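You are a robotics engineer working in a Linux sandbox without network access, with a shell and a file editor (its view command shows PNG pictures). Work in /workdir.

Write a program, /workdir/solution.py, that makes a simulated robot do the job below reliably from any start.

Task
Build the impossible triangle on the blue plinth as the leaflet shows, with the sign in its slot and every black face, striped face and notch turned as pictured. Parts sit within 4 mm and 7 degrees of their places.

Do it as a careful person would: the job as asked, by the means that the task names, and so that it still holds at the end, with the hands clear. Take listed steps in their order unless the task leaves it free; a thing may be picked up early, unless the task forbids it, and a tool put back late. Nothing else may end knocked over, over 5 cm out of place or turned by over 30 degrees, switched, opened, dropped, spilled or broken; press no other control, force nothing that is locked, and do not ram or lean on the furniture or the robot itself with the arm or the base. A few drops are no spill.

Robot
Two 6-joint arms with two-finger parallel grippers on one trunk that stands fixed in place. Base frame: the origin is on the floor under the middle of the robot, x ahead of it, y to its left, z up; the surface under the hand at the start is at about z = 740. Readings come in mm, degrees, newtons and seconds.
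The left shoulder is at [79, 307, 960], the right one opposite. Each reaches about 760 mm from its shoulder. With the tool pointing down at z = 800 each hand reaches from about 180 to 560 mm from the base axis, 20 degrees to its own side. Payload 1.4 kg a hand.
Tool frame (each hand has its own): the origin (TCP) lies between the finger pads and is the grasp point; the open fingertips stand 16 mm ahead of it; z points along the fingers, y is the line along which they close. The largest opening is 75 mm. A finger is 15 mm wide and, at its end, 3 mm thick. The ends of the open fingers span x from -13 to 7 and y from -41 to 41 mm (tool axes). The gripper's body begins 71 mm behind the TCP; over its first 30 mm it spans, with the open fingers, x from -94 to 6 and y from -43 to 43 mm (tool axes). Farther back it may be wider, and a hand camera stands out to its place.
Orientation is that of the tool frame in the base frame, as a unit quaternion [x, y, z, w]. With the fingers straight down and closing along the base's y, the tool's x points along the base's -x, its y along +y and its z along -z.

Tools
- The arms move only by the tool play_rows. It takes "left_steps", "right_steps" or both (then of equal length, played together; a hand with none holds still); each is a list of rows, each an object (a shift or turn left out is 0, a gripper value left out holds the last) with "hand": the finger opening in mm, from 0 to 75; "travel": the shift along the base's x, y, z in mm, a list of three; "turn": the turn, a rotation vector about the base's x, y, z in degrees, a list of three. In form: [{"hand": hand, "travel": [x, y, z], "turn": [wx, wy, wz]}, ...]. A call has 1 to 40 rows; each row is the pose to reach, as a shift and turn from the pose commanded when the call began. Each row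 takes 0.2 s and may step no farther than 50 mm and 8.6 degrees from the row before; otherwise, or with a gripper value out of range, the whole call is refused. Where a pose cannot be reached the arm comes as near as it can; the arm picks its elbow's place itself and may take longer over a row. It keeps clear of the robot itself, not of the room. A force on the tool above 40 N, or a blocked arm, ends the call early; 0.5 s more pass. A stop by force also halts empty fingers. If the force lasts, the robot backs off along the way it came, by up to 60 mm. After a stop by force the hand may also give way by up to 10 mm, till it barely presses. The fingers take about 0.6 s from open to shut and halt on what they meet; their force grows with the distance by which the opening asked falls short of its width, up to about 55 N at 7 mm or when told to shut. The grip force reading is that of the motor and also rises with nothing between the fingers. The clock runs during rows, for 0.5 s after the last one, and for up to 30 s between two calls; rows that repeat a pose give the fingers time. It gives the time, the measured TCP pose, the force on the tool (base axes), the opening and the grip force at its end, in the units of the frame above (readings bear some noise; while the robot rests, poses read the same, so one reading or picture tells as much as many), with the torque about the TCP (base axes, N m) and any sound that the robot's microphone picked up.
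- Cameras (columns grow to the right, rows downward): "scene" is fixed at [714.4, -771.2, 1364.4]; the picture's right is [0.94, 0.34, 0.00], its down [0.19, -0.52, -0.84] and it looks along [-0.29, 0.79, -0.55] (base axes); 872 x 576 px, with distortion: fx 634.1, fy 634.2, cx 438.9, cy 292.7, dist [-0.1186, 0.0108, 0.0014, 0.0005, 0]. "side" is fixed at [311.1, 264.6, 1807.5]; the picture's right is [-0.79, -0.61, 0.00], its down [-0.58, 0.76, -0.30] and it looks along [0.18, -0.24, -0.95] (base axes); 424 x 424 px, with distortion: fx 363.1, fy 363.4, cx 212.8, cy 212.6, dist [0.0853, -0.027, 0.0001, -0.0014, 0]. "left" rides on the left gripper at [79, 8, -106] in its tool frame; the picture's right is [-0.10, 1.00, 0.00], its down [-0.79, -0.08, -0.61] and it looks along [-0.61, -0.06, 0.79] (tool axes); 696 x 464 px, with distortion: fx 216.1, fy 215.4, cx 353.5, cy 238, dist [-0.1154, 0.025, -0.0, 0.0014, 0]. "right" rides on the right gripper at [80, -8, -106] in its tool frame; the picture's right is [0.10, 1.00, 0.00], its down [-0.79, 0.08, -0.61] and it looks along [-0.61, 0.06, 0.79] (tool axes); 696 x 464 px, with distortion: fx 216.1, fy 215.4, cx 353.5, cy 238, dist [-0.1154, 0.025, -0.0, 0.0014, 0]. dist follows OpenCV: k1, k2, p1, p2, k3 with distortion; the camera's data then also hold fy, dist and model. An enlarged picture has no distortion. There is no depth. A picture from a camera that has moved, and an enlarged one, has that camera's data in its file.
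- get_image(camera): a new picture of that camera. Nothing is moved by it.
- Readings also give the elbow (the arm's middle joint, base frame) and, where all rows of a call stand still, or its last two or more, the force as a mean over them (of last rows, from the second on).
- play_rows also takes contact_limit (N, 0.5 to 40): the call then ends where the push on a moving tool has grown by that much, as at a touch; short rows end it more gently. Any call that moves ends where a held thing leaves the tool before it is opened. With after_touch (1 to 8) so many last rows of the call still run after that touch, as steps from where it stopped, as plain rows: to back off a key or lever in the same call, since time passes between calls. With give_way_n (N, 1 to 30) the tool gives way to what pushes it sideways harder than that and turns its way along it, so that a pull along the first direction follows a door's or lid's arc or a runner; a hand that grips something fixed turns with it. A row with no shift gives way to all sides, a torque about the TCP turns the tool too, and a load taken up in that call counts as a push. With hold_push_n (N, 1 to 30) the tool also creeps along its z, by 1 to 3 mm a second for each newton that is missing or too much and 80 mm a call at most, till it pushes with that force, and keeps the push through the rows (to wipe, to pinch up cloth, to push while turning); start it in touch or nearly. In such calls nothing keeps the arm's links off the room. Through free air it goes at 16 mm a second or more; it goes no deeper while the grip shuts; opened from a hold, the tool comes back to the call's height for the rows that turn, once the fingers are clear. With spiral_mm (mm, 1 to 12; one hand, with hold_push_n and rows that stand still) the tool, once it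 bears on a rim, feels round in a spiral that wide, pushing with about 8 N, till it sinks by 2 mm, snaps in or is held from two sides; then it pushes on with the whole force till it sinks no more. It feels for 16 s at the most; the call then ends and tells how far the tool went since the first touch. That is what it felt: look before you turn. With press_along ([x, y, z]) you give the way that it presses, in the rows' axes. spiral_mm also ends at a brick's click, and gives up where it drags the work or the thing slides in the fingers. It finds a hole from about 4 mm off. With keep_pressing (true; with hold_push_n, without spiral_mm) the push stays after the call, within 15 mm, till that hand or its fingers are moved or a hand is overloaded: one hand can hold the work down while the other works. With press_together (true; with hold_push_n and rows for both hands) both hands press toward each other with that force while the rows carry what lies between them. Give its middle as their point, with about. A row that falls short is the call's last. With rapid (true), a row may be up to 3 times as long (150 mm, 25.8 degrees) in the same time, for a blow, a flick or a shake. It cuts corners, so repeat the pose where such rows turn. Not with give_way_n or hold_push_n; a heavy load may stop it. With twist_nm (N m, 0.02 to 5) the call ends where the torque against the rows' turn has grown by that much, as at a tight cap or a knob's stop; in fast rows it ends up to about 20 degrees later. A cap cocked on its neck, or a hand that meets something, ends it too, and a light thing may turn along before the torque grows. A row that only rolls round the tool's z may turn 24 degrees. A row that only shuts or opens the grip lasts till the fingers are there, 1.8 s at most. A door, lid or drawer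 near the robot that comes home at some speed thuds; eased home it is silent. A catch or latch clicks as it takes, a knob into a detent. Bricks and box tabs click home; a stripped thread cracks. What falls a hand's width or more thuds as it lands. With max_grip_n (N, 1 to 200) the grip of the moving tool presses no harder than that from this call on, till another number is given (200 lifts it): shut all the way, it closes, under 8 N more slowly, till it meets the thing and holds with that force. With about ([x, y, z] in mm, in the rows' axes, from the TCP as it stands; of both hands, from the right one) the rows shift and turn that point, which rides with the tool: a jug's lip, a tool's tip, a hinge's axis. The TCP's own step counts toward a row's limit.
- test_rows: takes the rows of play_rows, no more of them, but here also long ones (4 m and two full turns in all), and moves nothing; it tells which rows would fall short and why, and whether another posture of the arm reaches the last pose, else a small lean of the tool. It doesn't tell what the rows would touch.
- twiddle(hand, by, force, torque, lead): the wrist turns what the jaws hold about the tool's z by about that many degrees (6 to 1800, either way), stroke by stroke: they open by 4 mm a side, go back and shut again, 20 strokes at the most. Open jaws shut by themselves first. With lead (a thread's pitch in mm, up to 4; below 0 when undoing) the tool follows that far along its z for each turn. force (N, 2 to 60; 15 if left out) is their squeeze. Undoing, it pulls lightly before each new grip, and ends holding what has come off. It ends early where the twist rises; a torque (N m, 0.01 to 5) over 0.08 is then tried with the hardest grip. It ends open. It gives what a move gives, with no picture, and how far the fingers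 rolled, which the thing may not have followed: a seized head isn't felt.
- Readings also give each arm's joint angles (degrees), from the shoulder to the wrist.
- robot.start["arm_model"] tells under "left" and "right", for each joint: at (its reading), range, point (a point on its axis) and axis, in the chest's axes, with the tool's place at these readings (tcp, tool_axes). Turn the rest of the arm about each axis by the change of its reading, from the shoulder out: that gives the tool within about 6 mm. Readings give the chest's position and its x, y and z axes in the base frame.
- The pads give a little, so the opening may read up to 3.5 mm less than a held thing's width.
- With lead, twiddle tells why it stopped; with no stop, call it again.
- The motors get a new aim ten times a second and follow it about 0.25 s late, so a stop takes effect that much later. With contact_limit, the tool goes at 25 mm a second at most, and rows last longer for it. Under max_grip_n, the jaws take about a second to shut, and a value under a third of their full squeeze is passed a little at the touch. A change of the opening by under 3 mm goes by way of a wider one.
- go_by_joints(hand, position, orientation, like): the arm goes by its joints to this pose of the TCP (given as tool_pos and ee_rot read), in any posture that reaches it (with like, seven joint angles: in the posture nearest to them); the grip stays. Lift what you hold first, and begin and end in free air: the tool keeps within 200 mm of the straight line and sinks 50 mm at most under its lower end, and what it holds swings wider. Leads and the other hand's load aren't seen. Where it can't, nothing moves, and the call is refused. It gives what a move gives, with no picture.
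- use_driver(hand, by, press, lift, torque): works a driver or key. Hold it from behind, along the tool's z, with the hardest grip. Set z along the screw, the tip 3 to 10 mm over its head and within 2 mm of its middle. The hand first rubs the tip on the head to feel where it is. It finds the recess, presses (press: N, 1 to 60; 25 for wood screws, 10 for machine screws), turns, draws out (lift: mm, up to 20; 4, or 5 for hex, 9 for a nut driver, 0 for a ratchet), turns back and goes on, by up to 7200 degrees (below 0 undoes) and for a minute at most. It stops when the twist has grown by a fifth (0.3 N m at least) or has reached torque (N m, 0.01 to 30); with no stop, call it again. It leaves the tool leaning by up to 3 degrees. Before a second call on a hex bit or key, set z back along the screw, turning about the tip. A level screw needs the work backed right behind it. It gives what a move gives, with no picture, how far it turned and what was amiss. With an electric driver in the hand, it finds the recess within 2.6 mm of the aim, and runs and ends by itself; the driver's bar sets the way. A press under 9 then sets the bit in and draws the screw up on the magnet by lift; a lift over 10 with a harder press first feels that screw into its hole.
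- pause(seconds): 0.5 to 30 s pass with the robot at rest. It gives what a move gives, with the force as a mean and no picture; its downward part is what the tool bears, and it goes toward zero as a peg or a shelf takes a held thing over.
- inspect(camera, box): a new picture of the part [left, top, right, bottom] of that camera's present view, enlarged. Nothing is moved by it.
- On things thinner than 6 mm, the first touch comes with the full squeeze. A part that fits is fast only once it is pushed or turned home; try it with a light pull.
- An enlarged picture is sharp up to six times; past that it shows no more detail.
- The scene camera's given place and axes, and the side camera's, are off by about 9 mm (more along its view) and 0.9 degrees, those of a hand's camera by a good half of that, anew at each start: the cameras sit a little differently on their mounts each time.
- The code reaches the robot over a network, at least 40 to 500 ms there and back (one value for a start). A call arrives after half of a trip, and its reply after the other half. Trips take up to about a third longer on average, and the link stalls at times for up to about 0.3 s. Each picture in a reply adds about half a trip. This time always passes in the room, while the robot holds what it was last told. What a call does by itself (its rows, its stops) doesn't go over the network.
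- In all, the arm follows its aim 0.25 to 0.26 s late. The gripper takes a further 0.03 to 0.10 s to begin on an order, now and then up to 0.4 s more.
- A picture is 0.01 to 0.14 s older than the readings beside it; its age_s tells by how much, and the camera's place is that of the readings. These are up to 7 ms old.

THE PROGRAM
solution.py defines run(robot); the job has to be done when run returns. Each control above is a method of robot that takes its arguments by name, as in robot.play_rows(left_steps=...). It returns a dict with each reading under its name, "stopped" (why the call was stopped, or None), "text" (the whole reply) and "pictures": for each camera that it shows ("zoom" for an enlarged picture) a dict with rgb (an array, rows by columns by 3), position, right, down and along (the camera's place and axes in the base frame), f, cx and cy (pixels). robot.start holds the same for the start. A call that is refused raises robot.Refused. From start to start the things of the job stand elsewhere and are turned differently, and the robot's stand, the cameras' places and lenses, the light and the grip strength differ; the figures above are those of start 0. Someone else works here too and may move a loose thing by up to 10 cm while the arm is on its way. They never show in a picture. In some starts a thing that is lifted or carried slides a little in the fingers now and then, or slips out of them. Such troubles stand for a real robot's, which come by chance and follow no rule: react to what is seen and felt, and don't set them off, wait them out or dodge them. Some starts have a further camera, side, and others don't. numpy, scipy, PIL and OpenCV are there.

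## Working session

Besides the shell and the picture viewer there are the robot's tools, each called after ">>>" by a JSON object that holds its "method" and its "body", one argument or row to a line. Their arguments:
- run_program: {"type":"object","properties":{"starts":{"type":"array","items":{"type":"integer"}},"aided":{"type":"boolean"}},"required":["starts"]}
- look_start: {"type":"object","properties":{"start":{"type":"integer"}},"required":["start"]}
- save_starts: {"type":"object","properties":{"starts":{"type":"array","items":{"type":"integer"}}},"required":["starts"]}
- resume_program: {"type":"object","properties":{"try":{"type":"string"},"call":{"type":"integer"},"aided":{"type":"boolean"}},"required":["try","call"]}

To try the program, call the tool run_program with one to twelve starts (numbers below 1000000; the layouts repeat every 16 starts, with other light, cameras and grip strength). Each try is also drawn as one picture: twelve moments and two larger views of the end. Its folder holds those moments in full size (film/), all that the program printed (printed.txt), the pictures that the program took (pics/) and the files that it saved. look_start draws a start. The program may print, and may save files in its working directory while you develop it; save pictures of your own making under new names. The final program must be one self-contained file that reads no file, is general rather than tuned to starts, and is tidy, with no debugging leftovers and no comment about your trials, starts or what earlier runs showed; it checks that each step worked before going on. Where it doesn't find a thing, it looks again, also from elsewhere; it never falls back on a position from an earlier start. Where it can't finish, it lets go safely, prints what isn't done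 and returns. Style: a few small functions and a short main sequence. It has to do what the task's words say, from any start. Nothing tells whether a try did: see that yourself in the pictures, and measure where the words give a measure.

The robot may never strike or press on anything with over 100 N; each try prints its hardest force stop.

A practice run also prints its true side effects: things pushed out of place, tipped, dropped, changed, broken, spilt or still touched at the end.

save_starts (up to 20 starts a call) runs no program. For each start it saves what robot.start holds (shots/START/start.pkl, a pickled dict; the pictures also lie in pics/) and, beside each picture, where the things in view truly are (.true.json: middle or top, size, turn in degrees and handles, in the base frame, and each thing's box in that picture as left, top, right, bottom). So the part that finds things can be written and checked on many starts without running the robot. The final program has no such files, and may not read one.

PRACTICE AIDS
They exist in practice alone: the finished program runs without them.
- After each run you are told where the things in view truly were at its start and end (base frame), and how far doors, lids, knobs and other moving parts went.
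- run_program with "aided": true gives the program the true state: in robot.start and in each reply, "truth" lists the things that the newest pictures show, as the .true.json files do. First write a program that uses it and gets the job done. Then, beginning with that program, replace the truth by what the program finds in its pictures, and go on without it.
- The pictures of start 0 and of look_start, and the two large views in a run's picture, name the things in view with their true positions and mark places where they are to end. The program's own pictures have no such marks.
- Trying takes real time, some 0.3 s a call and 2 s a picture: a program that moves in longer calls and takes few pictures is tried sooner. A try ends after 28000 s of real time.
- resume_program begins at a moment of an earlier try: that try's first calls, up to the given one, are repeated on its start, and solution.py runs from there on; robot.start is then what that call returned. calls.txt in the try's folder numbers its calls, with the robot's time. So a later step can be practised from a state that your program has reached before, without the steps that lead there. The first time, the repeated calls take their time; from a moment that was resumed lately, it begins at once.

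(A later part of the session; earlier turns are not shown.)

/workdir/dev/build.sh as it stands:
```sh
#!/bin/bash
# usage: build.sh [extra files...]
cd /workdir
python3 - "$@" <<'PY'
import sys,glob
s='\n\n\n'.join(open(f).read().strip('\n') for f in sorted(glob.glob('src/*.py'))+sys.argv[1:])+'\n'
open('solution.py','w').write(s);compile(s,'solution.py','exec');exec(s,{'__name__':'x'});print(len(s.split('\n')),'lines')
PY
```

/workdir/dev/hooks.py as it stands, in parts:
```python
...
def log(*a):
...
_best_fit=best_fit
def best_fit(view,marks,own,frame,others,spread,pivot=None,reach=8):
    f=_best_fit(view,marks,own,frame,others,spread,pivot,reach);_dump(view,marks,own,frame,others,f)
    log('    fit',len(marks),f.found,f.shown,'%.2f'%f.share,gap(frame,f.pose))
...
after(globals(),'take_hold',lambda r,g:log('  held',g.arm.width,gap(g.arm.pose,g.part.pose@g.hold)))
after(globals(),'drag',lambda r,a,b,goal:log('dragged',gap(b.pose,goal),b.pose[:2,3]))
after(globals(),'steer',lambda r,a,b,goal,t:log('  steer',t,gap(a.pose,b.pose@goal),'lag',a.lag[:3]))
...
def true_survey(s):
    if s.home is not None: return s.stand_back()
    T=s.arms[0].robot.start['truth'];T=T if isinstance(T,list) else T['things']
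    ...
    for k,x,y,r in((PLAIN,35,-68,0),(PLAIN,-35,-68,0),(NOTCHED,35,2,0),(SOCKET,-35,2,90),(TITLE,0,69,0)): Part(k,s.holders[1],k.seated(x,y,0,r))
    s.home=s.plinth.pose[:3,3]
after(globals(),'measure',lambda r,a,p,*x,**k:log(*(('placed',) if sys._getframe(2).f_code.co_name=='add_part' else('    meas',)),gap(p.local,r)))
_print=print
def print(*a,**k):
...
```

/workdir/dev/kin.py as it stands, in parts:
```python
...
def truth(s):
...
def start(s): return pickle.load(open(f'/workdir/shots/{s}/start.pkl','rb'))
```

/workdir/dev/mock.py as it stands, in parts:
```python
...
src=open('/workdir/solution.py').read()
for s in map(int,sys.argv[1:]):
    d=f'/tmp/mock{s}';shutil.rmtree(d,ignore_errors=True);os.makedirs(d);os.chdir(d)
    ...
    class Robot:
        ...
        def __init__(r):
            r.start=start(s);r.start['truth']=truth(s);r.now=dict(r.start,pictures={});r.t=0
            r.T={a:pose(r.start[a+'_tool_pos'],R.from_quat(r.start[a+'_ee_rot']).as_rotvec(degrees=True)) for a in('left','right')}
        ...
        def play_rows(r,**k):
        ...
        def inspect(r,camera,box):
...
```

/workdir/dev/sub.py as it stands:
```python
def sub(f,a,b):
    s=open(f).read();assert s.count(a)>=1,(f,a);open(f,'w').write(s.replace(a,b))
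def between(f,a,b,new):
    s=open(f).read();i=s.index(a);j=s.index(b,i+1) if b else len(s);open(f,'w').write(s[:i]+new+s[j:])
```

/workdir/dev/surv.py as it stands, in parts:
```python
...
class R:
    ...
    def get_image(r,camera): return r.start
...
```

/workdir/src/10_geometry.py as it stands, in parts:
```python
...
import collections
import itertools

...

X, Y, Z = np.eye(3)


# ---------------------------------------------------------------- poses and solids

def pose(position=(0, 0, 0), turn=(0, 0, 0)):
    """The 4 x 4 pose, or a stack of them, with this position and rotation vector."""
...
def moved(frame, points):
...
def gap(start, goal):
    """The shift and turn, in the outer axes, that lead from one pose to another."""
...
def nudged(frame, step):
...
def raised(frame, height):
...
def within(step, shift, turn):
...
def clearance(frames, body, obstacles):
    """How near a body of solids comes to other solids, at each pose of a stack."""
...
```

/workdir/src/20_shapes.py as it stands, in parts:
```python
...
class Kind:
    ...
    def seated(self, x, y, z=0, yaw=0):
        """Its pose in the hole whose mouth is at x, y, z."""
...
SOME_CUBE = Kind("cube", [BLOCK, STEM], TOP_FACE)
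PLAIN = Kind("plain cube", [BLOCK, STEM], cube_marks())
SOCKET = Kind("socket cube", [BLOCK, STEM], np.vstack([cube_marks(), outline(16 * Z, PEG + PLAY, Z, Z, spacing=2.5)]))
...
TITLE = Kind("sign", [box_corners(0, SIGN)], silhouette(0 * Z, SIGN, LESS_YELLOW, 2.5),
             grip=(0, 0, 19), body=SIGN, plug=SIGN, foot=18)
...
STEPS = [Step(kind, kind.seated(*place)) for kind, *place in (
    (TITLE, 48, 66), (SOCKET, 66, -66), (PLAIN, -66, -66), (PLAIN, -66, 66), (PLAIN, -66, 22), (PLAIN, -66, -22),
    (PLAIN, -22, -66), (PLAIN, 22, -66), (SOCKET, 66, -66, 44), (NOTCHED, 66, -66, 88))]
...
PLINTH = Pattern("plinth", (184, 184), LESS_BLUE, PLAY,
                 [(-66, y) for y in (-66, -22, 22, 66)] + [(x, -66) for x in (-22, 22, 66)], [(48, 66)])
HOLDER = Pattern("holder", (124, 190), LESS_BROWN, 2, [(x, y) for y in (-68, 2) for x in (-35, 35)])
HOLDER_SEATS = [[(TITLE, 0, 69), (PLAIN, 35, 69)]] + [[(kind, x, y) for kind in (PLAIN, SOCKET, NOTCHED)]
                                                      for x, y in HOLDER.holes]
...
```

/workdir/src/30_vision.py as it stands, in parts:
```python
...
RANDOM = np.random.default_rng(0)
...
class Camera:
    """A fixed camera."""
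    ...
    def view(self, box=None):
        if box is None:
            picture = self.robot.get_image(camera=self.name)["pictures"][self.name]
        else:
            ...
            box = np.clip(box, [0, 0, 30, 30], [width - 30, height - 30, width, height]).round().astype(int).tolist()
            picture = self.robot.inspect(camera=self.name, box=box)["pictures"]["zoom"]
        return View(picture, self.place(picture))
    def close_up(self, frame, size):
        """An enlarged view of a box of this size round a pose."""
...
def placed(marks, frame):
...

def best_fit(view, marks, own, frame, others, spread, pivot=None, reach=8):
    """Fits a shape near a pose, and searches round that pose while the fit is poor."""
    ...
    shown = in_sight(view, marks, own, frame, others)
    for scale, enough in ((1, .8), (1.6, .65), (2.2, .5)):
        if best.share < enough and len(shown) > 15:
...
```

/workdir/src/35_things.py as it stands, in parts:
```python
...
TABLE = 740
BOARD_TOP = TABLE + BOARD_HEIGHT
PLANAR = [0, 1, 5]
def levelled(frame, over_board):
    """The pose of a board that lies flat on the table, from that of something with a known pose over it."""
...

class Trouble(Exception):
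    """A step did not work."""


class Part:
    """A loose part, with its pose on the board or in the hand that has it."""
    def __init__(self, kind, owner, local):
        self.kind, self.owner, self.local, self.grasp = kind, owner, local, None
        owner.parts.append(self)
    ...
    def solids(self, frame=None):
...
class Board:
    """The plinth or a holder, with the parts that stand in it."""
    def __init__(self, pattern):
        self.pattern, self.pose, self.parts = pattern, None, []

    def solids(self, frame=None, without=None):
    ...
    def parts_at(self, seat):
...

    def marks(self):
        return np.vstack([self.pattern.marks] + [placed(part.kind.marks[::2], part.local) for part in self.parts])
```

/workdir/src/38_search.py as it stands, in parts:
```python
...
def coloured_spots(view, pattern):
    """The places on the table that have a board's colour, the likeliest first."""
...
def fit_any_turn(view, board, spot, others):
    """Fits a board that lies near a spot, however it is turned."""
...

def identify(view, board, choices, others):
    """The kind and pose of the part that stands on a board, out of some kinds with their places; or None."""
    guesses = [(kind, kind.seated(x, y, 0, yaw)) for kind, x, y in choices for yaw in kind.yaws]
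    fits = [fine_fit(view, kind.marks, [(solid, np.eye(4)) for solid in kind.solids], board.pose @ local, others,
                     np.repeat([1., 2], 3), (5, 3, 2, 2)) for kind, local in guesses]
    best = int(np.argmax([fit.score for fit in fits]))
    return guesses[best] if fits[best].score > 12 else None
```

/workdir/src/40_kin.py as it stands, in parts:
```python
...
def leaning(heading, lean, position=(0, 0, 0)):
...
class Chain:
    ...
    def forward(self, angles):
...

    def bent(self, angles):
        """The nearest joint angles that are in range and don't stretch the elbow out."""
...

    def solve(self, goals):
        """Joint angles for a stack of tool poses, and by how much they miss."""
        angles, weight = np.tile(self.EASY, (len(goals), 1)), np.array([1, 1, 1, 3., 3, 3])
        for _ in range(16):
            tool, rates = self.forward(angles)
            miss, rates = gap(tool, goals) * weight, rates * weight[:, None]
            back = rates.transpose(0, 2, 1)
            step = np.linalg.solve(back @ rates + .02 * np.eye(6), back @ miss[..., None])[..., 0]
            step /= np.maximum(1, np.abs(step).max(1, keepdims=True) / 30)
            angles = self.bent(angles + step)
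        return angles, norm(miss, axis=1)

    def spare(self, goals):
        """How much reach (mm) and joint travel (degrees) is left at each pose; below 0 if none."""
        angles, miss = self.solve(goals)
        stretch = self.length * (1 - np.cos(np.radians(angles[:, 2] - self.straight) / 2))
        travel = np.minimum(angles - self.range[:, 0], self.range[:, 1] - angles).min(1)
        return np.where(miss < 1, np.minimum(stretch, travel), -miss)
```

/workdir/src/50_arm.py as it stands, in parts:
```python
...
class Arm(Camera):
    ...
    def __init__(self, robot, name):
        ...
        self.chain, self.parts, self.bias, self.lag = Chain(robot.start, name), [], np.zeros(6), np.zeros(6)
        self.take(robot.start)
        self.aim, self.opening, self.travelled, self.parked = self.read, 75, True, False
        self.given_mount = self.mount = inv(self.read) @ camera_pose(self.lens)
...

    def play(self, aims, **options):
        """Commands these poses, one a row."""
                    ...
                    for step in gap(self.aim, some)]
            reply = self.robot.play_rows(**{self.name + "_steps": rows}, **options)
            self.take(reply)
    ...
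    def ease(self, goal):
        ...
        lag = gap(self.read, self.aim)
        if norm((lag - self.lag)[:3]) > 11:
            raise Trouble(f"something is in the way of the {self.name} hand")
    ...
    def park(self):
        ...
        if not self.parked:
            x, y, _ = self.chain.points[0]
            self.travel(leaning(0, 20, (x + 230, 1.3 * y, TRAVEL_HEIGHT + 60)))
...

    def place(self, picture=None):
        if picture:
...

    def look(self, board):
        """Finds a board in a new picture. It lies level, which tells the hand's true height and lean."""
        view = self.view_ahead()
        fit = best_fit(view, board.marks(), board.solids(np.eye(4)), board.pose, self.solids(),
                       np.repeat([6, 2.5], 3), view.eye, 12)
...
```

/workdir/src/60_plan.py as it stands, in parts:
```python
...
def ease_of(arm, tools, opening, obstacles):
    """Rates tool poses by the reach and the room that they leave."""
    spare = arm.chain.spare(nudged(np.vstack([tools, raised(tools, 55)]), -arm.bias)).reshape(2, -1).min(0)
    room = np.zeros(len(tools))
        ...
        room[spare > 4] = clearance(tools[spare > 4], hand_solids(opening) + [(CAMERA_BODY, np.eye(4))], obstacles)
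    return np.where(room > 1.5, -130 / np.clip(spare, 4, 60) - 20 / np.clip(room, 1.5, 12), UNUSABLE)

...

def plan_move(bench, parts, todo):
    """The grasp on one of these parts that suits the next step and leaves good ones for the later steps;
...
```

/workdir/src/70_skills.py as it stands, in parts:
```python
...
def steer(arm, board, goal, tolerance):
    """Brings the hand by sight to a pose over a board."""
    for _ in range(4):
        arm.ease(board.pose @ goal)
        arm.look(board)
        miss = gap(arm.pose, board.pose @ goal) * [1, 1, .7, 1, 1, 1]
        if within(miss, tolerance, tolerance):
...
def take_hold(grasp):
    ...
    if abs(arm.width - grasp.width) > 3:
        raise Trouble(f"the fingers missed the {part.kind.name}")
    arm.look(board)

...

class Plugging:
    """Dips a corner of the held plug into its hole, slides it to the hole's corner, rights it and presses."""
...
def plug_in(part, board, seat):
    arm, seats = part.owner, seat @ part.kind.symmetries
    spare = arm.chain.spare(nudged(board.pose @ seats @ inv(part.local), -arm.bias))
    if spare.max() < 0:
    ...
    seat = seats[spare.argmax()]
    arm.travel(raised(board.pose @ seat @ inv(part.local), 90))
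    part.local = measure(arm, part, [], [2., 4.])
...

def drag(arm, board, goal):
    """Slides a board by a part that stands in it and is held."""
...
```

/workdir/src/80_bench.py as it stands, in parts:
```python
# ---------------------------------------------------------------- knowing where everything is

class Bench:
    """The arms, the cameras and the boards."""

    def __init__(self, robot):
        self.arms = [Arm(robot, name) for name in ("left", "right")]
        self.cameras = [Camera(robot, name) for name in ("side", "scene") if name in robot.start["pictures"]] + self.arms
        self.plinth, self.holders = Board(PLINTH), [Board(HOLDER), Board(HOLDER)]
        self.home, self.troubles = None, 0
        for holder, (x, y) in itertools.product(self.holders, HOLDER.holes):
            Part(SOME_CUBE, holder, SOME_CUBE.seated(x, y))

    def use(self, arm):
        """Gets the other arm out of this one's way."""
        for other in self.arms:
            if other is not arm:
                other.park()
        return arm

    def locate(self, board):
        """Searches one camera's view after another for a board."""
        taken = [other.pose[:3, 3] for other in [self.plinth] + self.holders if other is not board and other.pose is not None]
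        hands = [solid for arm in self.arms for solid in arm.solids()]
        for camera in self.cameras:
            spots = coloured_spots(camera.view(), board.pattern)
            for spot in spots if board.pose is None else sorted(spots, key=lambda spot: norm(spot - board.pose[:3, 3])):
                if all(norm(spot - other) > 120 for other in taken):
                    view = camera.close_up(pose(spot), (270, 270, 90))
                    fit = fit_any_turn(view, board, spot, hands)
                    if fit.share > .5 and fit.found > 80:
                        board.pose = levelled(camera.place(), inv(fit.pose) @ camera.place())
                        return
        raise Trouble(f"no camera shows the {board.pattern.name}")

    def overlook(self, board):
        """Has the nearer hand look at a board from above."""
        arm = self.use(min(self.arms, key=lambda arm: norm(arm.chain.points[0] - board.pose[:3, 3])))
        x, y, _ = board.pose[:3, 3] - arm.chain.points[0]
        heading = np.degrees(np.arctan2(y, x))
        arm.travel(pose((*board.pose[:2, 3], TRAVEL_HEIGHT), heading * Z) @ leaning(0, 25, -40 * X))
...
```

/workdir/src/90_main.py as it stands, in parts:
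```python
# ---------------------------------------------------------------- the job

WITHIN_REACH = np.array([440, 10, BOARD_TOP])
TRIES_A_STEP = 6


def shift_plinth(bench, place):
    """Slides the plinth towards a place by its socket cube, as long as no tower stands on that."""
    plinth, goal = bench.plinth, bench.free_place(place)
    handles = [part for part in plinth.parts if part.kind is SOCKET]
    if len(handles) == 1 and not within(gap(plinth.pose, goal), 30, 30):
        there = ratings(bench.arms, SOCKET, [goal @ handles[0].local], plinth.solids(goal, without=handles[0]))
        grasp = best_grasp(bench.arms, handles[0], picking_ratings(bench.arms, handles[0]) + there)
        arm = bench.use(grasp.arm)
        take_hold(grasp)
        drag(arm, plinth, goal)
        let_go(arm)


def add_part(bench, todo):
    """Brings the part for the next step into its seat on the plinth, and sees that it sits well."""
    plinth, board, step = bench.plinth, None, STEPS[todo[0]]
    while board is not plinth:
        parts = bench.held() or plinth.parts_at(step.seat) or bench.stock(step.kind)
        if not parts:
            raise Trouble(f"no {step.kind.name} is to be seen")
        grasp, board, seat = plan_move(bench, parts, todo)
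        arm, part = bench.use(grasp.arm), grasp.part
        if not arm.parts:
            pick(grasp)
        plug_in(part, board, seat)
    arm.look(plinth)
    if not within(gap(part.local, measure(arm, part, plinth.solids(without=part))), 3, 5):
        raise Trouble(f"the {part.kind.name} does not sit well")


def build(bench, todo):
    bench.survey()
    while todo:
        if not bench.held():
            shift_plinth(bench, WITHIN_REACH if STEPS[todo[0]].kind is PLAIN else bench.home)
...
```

```bash
cd /workdir; cat > /tmp/e.py <<'E'
import sys;sys.path.insert(0,'dev')
from sub import *
between('src/40_kin.py','    def bent','    def spare','''    def solve(self, goals):
        """Joint angles that come nearest to a stack of tool poses, and by how much they miss."""
        angles, weight = np.tile(self.EASY, (len(goals), 1)), np.array([1, 1, 1, 3., 3, 3])
        for _ in range(18):
            tool, rates = self.forward(angles)
            miss, rates = gap(tool, goals) * weight, rates * weight[:, None]
            for _ in range(2):
                back = rates.transpose(0, 2, 1)
                step = np.linalg.solve(back @ rates + .02 * np.eye(6), back @ miss[..., None])[..., 0]
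                rates = rates * (self.bent(angles + np.sign(step)) != angles)[:, None]
            angles = self.bent(angles + step / np.maximum(1, np.abs(step).max(1, keepdims=True) / 30))
        return angles, norm(miss, axis=1)

    def bent(self, angles):
        """The nearest joint angles that are in range and don't stretch the elbow out."""
        return np.clip(angles, np.where(np.arange(6) == 2, self.straight + 14, self.range[:, 0]), self.range[:, 1])

''')
sub('src/50_arm.py','if norm((lag - self.lag)[:3]) > 11:','if min(norm(lag[:3]), norm((lag - self.lag)[:3])) > 14:')
sub('src/70_skills.py','''    for _ in range(4):
        arm.ease(''','''    for _ in range(4):
        if arm.spare([board.pose @ goal])[0] < -2 * tolerance:
            raise Trouble(f"the {arm.name} arm does not reach far enough")
        arm.ease(''')
sub('src/50_arm.py','''    def play(self''','''    def spare(self, tools):
        return self.chain.spare(nudged(np.array(tools), -self.bias))

    def play(self''')
sub('src/60_plan.py','arm.chain.spare(nudged(np.vstack([tools, raised(tools, 55)]), -arm.bias))','arm.spare([*tools, *raised(tools, 55)])')
sub('src/60_plan.py','-130 / np.clip(spare, 4, 60)','-110 / np.clip(spare - 7, 2.5, 55)')
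between('src/70_skills.py','    spare = arm.chain.spare(nudged(board','    arm.travel(raised(board','''    seat = seats[arm.spare(board.pose @ seats @ inv(part.local)).argmax()]
''')
sub('src/30_vision.py','((1, .8), (1.6, .65), (2.2, .5))','((1, .8), (1.6, .7), (2.2, .65), (2.8, .6))')
sub('src/35_things.py','''    def marks(self):
        return np.vstack([self.pattern.marks] + [placed(part.kind.marks[::2], part.local) for part in self.parts])''',
'''    def marks(self, without=None):
        firm = [part for part in self.parts if part is not without and part.local[2, 3] < part.kind.foot]
        return np.vstack([self.pattern.marks] + [placed(part.kind.marks[::2], part.local) for part in firm])''')
sub('src/35_things.py','self.pattern, self.pose, self.parts = pattern, None, []','self.pattern, self.pose, self.home, self.parts = pattern, None, None, []')
sub('src/50_arm.py','def look(self, board):','def look(self, board, gripped=None):')
sub('src/50_arm.py','board.marks(), board','board.marks(gripped), board')
sub('src/70_skills.py','''missed the {part.kind.name}")
    arm.look(board)''','''missed the {part.kind.name}")
    arm.look(board, part)''')
between('src/70_skills.py','def drag',None,'''def drag(grasp, goal):
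    """Slides a board by a part that stands in it."""
    arm, board = grasp.arm, grasp.part.owner
    take_hold(grasp)
    hold, lead = inv(board.pose) @ arm.pose, np.zeros(6)
    for _ in range(4):
        arm.push([nudged(goal @ hold, lead)], -Z, rows=8, shake=.5)
        board.pose = levelled(arm.pose, hold)
        arm.look(board, grasp.part)
        if within(gap(board.pose, goal), 12, 12):
            break
        lead += np.clip(gap(board.pose @ hold, goal @ hold), -25, 25)
    arm.push([board.pose @ hold], -2 * Z, fade=6, shake=.8)
    let_go(arm)
''')
between('src/38_search.py','def identify',None,'''def identify(view, board, choices, others):
    """The kind and pose of the part that stands on a board, out of some kinds with their places; or None."""
    guesses = [(kind, kind.seated(x, y, 0, yaw)) for kind, x, y in choices for yaw in kind.yaws]
    frame, foot = board.pose, moved(board.pose, np.array([[*choices[0][1:], 0]]))[0]
    for fit in (functools.partial(best_fit, pivot=foot, reach=4, rounds=1), functools.partial(fine_fit, radii=(3, 2, 2))):
        fits = [fit(view, kind.marks, [(solid, np.eye(4)) for solid in kind.solids], frame @ local, others,
                    np.repeat([.7, 3], 3)) for kind, local in guesses]
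        best = int(np.argmax([fit.score for fit in fits]))
        frame = fits[best].pose @ inv(guesses[best][1])
    return guesses[best] if fits[best].score > 12 else None
''')
sub('src/10_geometry.py','import itertools','import functools\nimport itertools')
sub('src/30_vision.py','pivot=None, reach=8):','pivot=None, reach=8, rounds=4):')
sub('src/30_vision.py','(2.8, .6)):','(2.8, .6))[:rounds]:')
sub('src/20_shapes.py','[[(TITLE, 0, 69), (PLAIN, 35, 69)]]','[[(PLAIN, 35, 69), (TITLE, 0, 69)]]')
sub('src/35_things.py','self.kind, self.owner, self.local, self.grasp = kind, owner, local, None','self.kind, self.owner, self.local = kind, owner, local\n        self.origin, self.grasp = (owner, local), None')
open('src/80_bench.py','w').write('''# ---------------------------------------------------------------- knowing where everything is

class Bench:
    """The arms, the cameras and the boards; and how often the present step has gone wrong."""

    def __init__(self, robot):
        self.arms = [Arm(robot, name) for name in ("left", "right")]
        self.cameras = [Camera(robot, name) for name in ("side", "scene") if name in robot.start["pictures"]] + self.arms
        self.plinth, *self.holders = self.boards = [Board(PLINTH), Board(HOLDER), Board(HOLDER)]
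        self.troubles = 0
        for holder, (x, y) in itertools.product(self.holders, HOLDER.holes):
            Part(SOME_CUBE, holder, SOME_CUBE.seated(x, y))

    def held(self):
        return [part for arm in self.arms for part in arm.parts]

    def stock(self, kind):
        return [part for holder in self.holders for part in holder.parts if part.kind is kind]

    def nearer_arm(self, board):
        return min(self.arms, key=lambda arm: norm(arm.shoulder - board.pose[:3, 3]))

    def use(self, arm):
        """Gets the other arm out of this one's way."""
        for other in self.arms:
            if other is not arm:
                other.park()
        return arm

    def stand_back(self):
        for arm in self.arms:
            if arm.width < 2:
                arm.parts.clear()
            if not arm.opening and not arm.parts:
                let_go(arm)
            arm.park()

    def locate(self, board):
        """Searches one camera's view after another for a board."""
        taken = [other.pose[:3, 3] for other in self.boards if other is not board and other.pose is not None]
        hands = [solid for arm in self.arms for solid in arm.solids()]
        for camera in np.roll(self.cameras, -(self.troubles // 3)):
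            spots = coloured_spots(camera.view(), board.pattern)
            for spot in spots if board.pose is None else sorted(spots, key=lambda spot: norm(spot - board.pose[:3, 3])):
                if all(norm(spot - other) > 110 for other in taken):
                    fit = fit_any_turn(camera.close_up(pose(spot), (270, 270, 90)), board, spot, hands)
                    found = levelled(camera.place(), inv(fit.pose) @ camera.place())
                    if fit.share > .5 and fit.found > 80 and all(norm(found[:3, 3] - other) > 100 for other in taken):
                        board.pose = found
                        return
        raise Trouble(f"no camera shows the {board.pattern.name}")

    def overlook(self, board):
        """Has the nearer hand look at a board from above; after a trouble, from a different side."""
        arm = self.use(self.nearer_arm(board))
        x, y, _ = board.pose[:3, 3] - arm.shoulder
        heading = np.degrees(np.arctan2(y, x)) + (0, 20, -20)[self.troubles % 3]
        arm.travel(pose((*board.pose[:2, 3], TRAVEL_HEIGHT), heading * Z) @ leaning(0, 25, -40 * X))
        arm.look(board)
        return arm

    def take_stock(self, holder):
        """Sees which part stands where on a holder, and how it is turned."""
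        arm = self.overlook(holder)
        view = arm.close_up(raised(holder.pose, 20), (110, 180, 50))
        for choices in 2 * HOLDER_SEATS:
            standing = [part for kind, x, y in choices for part in holder.parts_at(kind.seated(x, y))]
            holder.parts = [part for part in holder.parts if part not in standing]
            found = identify(view, holder, choices, arm.solids() + holder.solids())
            if found:
                Part(found[0], holder, found[1])

    def count_cubes(self):
        seen, needed = (collections.Counter(each.kind for each in some if each.kind is not TITLE)
                        for some in (sum((board.parts for board in self.boards), []), STEPS))
        if seen - needed or needed - seen and self.troubles < 2:
            raise Trouble("the cubes in sight are not those of the kit")

    def survey(self):
        self.stand_back()
        for arm in self.arms:
            arm.bias[PLANAR] = 0
            if arm.mount is arm.given_mount:
                arm.calibrate()
        for board in self.boards:
            self.locate(board)
        if not self.held():
            for holder in self.holders:
                self.take_stock(holder)
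            self.count_cubes()

    def free_place(self, board, wanted, room):
        """The pose nearest to the wanted one that a board can slide to, with so much room to the others."""
        own, others = board.solids(np.eye(4))[:1], [other.solids()[0] for other in self.boards if other is not board]
        way = gap(board.pose, wanted)
        ways = way + [(x, y, 0, 0, 0, 0) for x in range(-150, 151, 15) for y in range(-90, 91, 15)]
        rooms = [clearance(nudged(board.pose, ways * share), own, others) for share in np.linspace(0, 1, 6)]
        ways = np.vstack([ways[np.min(rooms, 0) >= min(room, rooms[0][0])], 0 * way])
        return nudged(board.pose, ways[norm((ways - way)[:, :3], axis=1).argmin()])
''')
sub('src/50_arm.py','x, y, _ = self.chain.points[0]','x, y, _ = self.shoulder')
sub('src/50_arm.py','''        self.take(robot.start)
''','''        self.shoulder = self.chain.points[0]
        self.take(robot.start)
''')
between('src/60_plan.py','def plan_move',None,'''def placing_ratings(bench, step):
    """Rates the holds on a step's part in its seat, among the parts of the steps before."""
    plinth, (kind, seat) = bench.plinth, STEPS[step]
    built = [(solid, plinth.pose @ at) for other, at in STEPS[:step] for solid in other.solids]
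    return ratings(bench.arms, kind, plinth.pose @ seat @ kind.symmetries, plinth.solids()[:1] + built)


def plan_move(bench, parts, todo):
    """The grasp on one of these parts that suits the next step and leaves good ones for the later steps;
    and where that part goes: to the plinth, or to a holder to be taken anew."""
    kind, seat = STEPS[todo[0]]
    placing = [placing_ratings(bench, step) for step in todo if STEPS[step].kind is kind][:len(parts)]
    picking = [picking_ratings(bench.arms, part) for part in parts]
    merits = np.array(placing)[:, None] + picking
    merits -= bench.troubles * RANDOM.uniform(0, 3, merits.shape[:-1] + (1,))
    best = linear_sum_assignment(merits.max((2, 3, 4)).clip(1.5 * AWKWARD), maximize=True)[1][0]
    routes = [(merits[0, best], bench.plinth, seat)]
    if merits[0, best].max() < AWKWARD:
        routes += [(picking[best] + there + (there + placing[0]).max(), *hole)
                   for there, *hole in detours(bench.arms, parts[best], bench.holders)]
    merits, board, seat = max(routes, key=lambda route: route[0].max())
    return best_grasp(bench.arms, parts[best], merits), board, seat
''')
open('src/90_main.py','w').write('''# ---------------------------------------------------------------- the job

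WITHIN_REACH = np.array([440, 10, BOARD_TOP])
TRIES_A_STEP = 8


def slide(bench, board, goal):
    """Slides a board by its socket cube, unless a tower stands on that."""
    handles = [part for part in board.parts if part.kind is SOCKET]
    if len(handles) == 1 and not within(gap(board.pose, goal), 25, 20):
        there = ratings(bench.arms, SOCKET, [goal @ handles[0].local], board.solids(goal, without=handles[0]))
        merits = picking_ratings(bench.arms, handles[0]) + there
        if merits.max() > 2 * AWKWARD:
            grasp = best_grasp(bench.arms, handles[0], merits)
            bench.use(grasp.arm)
            drag(grasp, goal)


def draw_near(bench, board, place):
    if board.home is None:
        board.home = board.pose
    slide(bench, board, bench.free_place(board, pose(place - board.pose[:3, 3]) @ board.pose, 25))


def put_back(bench, board):
    if board.home is not None:
        slide(bench, board, bench.free_place(board, board.home, 0))
        board.home = None


def arrange(bench, step):
    """Draws a board near where the step is beyond easy reach, and puts the others back."""
    kind, wanted = STEPS[step].kind, {}
    if kind is PLAIN:
        wanted[bench.plinth] = WITHIN_REACH
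    for sign in bench.stock(TITLE) if kind is TITLE else []:
        if (picking_ratings(bench.arms, sign) + placing_ratings(bench, step)).max() < AWKWARD + bench.troubles:
            way = (bench.nearer_arm(sign.owner).shoulder - sign.pose[:3, 3]) * (1, 1, 0)
            wanted[sign.owner] = sign.owner.pose[:3, 3] + way * max(0, 1 - 450 / norm(way))
    for board in bench.boards[::-1]:
        if board in wanted:
            draw_near(bench, board, wanted[board])
        elif kind is not TITLE:
            put_back(bench, board)


def add_part(bench, todo):
    """Brings the part for the next step into its seat on the plinth, and sees that it sits well."""
    plinth, board, step = bench.plinth, None, STEPS[todo[0]]
    while board is not plinth:
        parts = bench.held() or plinth.parts_at(step.seat) or bench.stock(step.kind)
        if not parts:
            raise Trouble(f"no {step.kind.name} is to be seen")
        grasp, board, seat = plan_move(bench, parts, todo)
        arm, part = bench.use(grasp.arm), grasp.part
        if not arm.parts:
            pick(grasp)
        plug_in(part, board, seat)
    arm.look(plinth)
    if not within(gap(part.local, measure(arm, part, plinth.solids(without=part))), 3, 5):
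        raise Trouble(f"the {part.kind.name} does not sit well")


def build(bench, todo):
    bench.survey()
    while todo:
        if not bench.held():
            arrange(bench, todo[0])
        add_part(bench, todo)
        todo.pop(0)
        bench.troubles = 0


def worked(action, *arguments):
    try:
        action(*arguments)
        return True
    except Trouble as trouble:
        print("Trouble:", trouble)
        return False


def run(robot):
    bench, todo = Bench(robot), list(range(len(STEPS)))
    while not worked(build, bench, todo) and bench.troubles < TRIES_A_STEP:
        bench.troubles += 1
    for part in bench.held():
        worked(plug_in, part, *part.origin) or worked(set_down, part, bench.boards)
    worked(bench.stand_back)
    print("Not done: " + ", ".join(STEPS[step].kind.name for step in todo) if todo else "The triangle is built.")
''')
sub('src/50_arm.py','''            reply = self.robot.play_rows(**{self.name + "_steps": rows}, **options)''','''            reply = self.call("play_rows", **{self.name + "_steps": rows})''')
sub('src/50_arm.py','def play(self, aims, **options)','def play(self, aims)')
sub('src/30_vision.py','''self.robot.get_image(camera=self.name)''','''self.call("get_image", camera=self.name)''')
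sub('src/30_vision.py','''self.robot.inspect(camera=self.name, box=box)''','''self.call("inspect", camera=self.name, box=box)''')
sub('src/30_vision.py','''    def place(self, picture=None):''','''    def call(self, control, **arguments):
        try:
            return getattr(self.robot, control)(**arguments)
        except self.robot.Refused as refusal:
            raise Trouble(refusal) from refusal

    def place(self, picture=None):''')
sub('src/35_things.py','''class Trouble(Exception):
    """A step did not work."""


''','')
sub('src/10_geometry.py','''X, Y, Z = np.eye(3)
''','''X, Y, Z = np.eye(3)


class Trouble(Exception):
    """A step did not work."""
''')
sub('src/70_skills.py','''class Plugging:''','''def set_down(part, boards):
    """Lets a held part down onto a free spot of the table."""
    arm = part.owner
    spots = [(arm.shoulder[0] + x, arm.shoulder[1] + y, TABLE) for x in (200, 300) for y in range(-200, 201, 100)]
    spot = max(spots, key=lambda spot: min(norm(spot - board.pose[:3, 3]) for board in boards))
    lowest = min(moved(leaning(0, 0) @ part.local, solid.corners)[:, 2].min() for solid in part.kind.solids)
    arm.travel(leaning(0, 0, spot + (40 - lowest) * Z))
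    arm.push([leaning(0, 0, spot - (lowest + 8) * Z)], rows=8)
    arm.parts.clear()
    let_go(arm)


class Plugging:''')
# hooks
sub('dev/hooks.py','''def best_fit(view,marks,own,frame,others,spread,pivot=None,reach=8):
    f=_best_fit(view,marks,own,frame,others,spread,pivot,reach);_dump''','''def best_fit(view,marks,own,frame,others,spread,pivot=None,reach=8,rounds=4):
    f=_best_fit(view,marks,own,frame,others,spread,pivot,reach,rounds)
    if rounds==1: return f
    _dump''')
sub('dev/hooks.py',"lambda r,a,b,goal:log('dragged',gap(b.pose,goal),b.pose[:2,3])","lambda r,g,goal:log('dragged',g.part.owner.pattern.name,gap(g.part.owner.pose,goal),g.part.owner.pose[:2,3])")
sub('dev/hooks.py','if s.home is not None: return','if s.plinth.pose is not None: return')
sub('dev/hooks.py','    s.home=s.plinth.pose[:3,3]\n','')
E
python3 /tmp/e.py; dev/build.sh dev/hooks.py; python3 /tmp/t.py | sed -n 2,12p; sed -i 's/PRINT Looking again: /PRINT Trouble: /; s/|PRINT|/|PRINT [TrN][rao]|/' dev/M; (python3 dev/mock.py 0 1 2 3 4 5 6 7 >/dev/null & python3 dev/mock.py 8 9 10 11 12 13 14 15 >/dev/null; wait); dev/M $(seq 0 15)
```

```text
1202 lines
0 pick [-13. -57.  -6.  -2.   5.   9.  13.  16.  19.  21.  22.] [ 21.  69.  47.  59. 140.  83.]
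90 pick [-85. -18.  -6.  14.  34.  52.  62.  66.  69.  70.  69.] [  8.  45.  98.  -6.  77. -13.]
90 place [-26. -76. -18. -15. -12.  -9.  -7.  -5.  -3.  -2.   4.] [ 35.  79.  28.  67. 140.  81.]
180 pick [  5.  -2.  -5. -29. -27. -26. -26. -28. -31. -35. -40.] [  15.   75.   30.   76.   90. -101.]
180 place [-43. -31. -19.  -7.  12.  32.  52.  61.  64.  66.  67.] [ 22.  48.  96. -12.  75. -13.]
[[-0.  0.  0.  0. -0.  0.]
 [-0.  0. -0.  0. -0.  0.]
 [-0. -0. -0.  0. -0.  0.]
 [-2. -1. -0.  0. -1.  1.]
 [-4. -2. -0.  1. -2.  2.]
 [-6. -3. -1.  1. -3.  2.]] [[-145.  -85.    5.  -85.    5. -115.]
0: sir18/35 sol9/20 sol9/25 pll10/15 pll10/30 pll11/25 pll10/20 plr11/30 plr11/30 sor10/25 sor10/35 nor23/35 D nor11/30 cpu 19 
1: sir17/30 sor10/25 sol9/20 pll10/35 plr11/30 pll11/35 pll10/30 pll10/25 plr13/20 sor10/35 sol10/35 nor17/35 cpu 34 
2: sir16/50 sol10/20 sor9/25 pll10/15 pll10/35 pll10/30 pll10/25 plr10/30 plr10/30 sor10/30 sor10/35 nor12/40 cpu 49 
3: sir16/40 sol11/25 sor10/25 pll9/15 pll11/30 pll10/30 pll12/15 plr10/30 plr10/20 sor10/30 sor11/30 nor13/30 cpu 64 
4: sor9/20 sir19/35 sor9/20 sol10/25 sor9/25 pll9/20 pll10/30 pll9/30 pll10/20 plr11/25 plr12/15 sor10/25 sor10/35 nor16/30 cpu 80 
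5: sir16/35 sor10/20 sor9/25 pll12/20 pll10/35 pll11/30 pll9/25 plr12/25 plr10/15 sor10/25 sol10/35 nor23/15 D nor13/30 cpu 99 
6: sor9/20 sir18/20 sor9/20 sor9/25 sol9/20 pll9/20 plr13/30 pll10/30 pll10/30 pll10/25 plr14/15 sor9/30 sol10/35 nor24/15 D nor12/30 cpu 116 
7: sir20/25 sol10/25 sol9/20 pll11/35 pll11/35 pll10/30 pll10/20 pll10/25 plr13/15 sor10/35 sol11/45 nor25/10 D nol13/50 cpu 134 
8: sir14/35 sol9/25 sol9/20 pll11/20 plr11/35 pll10/35 pll9/25 pll12/25 plr10/20 sor10/25 sor10/35 nor11/30 cpu 16 
9: sir15/45 sor9/25 sol9/25 pll10/20 pll10/35 pll10/30 pll11/30 plr10/30 plr10/30 sor10/25 sol10/35 nor22/35 D nor11/35 cpu 34 
10: sir17/45 sol10/25 sol10/25 pll10/15 pll12/30 pll10/30 pll9/20 plr10/30 plr11/20 sor10/30 sor10/35 nor14/30 cpu 50 
11: sir15/40 sor11/20 sol9/25 pll9/15 pll10/30 pll10/30 pll10/20 plr11/25 plr11/15 sor10/30 sol10/25 nor22/15 D nol12/45 cpu 69 
12: sir15/40 sor9/20 sor9/25 pll10/20 pll13/35 pll12/40 pll10/30 plr10/30 plr10/20 sor10/25 sol10/35 nor22/20 D nor12/30 cpu 87 
13: sor9/20 sir16/35 sor9/20 sol9/25 sol9/25 pll9/20 pll11/35 pll10/30 pll10/20 plr11/30 plr11/25 sor10/30 sor10/35 nor24/30 D nor12/30 cpu 107 
14: sir16/30 sor10/25 sol10/25 pll10/25 plr11/30 pll10/35 pll10/25 pll11/30 plr11/20 sor10/30 sol10/35 nor15/30 cpu 119 
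15: sir19/35 sor9/25 sol9/25 pll9/25 pll10/35 pll10/30 pll10/30 plr11/30 plr11/15 sor10/30 sol10/35 nor23/20 D nor12/30 cpu 138 
```

```bash
cd /workdir; cat > /tmp/e.py <<'E'
import sys;sys.path.insert(0,'dev')
from sub import *
sub('src/40_kin.py','for _ in range(2):','for _ in range(3):')
sub('dev/mock.py',"r.start=start(s);r.start['truth']=truth(s);","r.start=start(s%16);r.start['truth']=truth(s) if s<16 else rand(s,G);")
sub('dev/mock.py',"for s in map(","""def rand(s,G):
    np=G['np'];u=np.random.default_rng(s).uniform;pose=G['pose']
    while 1:
        T=[dict(name=n,centre=[u(*x),u(*y),752],yaw=u(*w)) for n,x,y,w in(('plinth',(490,600),(-30,60),(-165,-115)),('cube holder',(380,580),(230,380),(-125,-50)),('sign holder',(380,570),(-350,-195),(-125,-50)))]
        F=[pose(t['centre'],[0,0,t['yaw']]) for t in T]
        if G['clearance'](F[0][None],[(G['PLINTH'].solids[0],np.eye(4))],[(G['HOLDER'].solids[0],f) for f in F[1:]])[0]>20: G['log']('LAYOUT',[(np.round(t['centre'][:2]),round(t['yaw'])) for t in T]);return T
for s in map(""")
E
python3 /tmp/e.py; dev/build.sh dev/hooks.py; (python3 dev/mock.py $(seq 100 123) >/dev/null & python3 dev/mock.py $(seq 124 147) >/dev/null; wait); dev/M $(seq 100 147) | grep -E "\[|Not|Error|[lr](2[6-9]|[3-9][0-9])/|si[lr]2[1-9]"
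```

```text
1202 lines
100: sor9/20 sir19/35 sor9/20 sol10/20 sol10/25 pll11/15 plr12/30 pll10/30 pll12/20 pll15/50 pll10/15 sor10/35 sor10/35 nor26/20 D nor13/35 cpu 18 
105: sor9/20 sir18/30 sor9/20 sol10/25 sol10/25 pll10/20 plr12/30 pll10/30 pll11/30 pll10/25 plr14/20 sol10/35 sor11/45 nor27/30 D nor13/45 cpu 122 
109: sir25/35 sor10/20 sol9/25 pll9/15 pll10/30 pll10/30 pll10/25 plr13/20 plr12/15 sor10/30 sol10/25 nor25/10 D nor13/30 cpu 199 
124: sir27/45 sor11/25 sol10/25 pll9/20 pll10/35 pll11/30 pll10/25 plr11/25 plr12/15 sor10/30 sol10/35 nor19/30 cpu 15 
133: sor9/20 sir23/35 sor9/20 sor10/35 sol10/25 pll9/20 plr14/30 pll10/30 pll10/30 pll10/25 plr13/15 sor10/35 sol10/35 nor27/15 D nor13/35 cpu 190 
141: sir20/35 sol10/20 sol10/25 pll11/15 plr12/25 pll11/30 pll13/20 pll10/20 plr15/20 sol10/35 sor14/45 nor27/15 D nor16/50 cpu 326 
143: sir21/30 sor10/25 sol9/20 pll10/20 pll10/35 pll11/30 pll10/30 plr12/25 plr13/15 sor10/30 sol10/25 nor24/15 D nor12/35 cpu 360 
```

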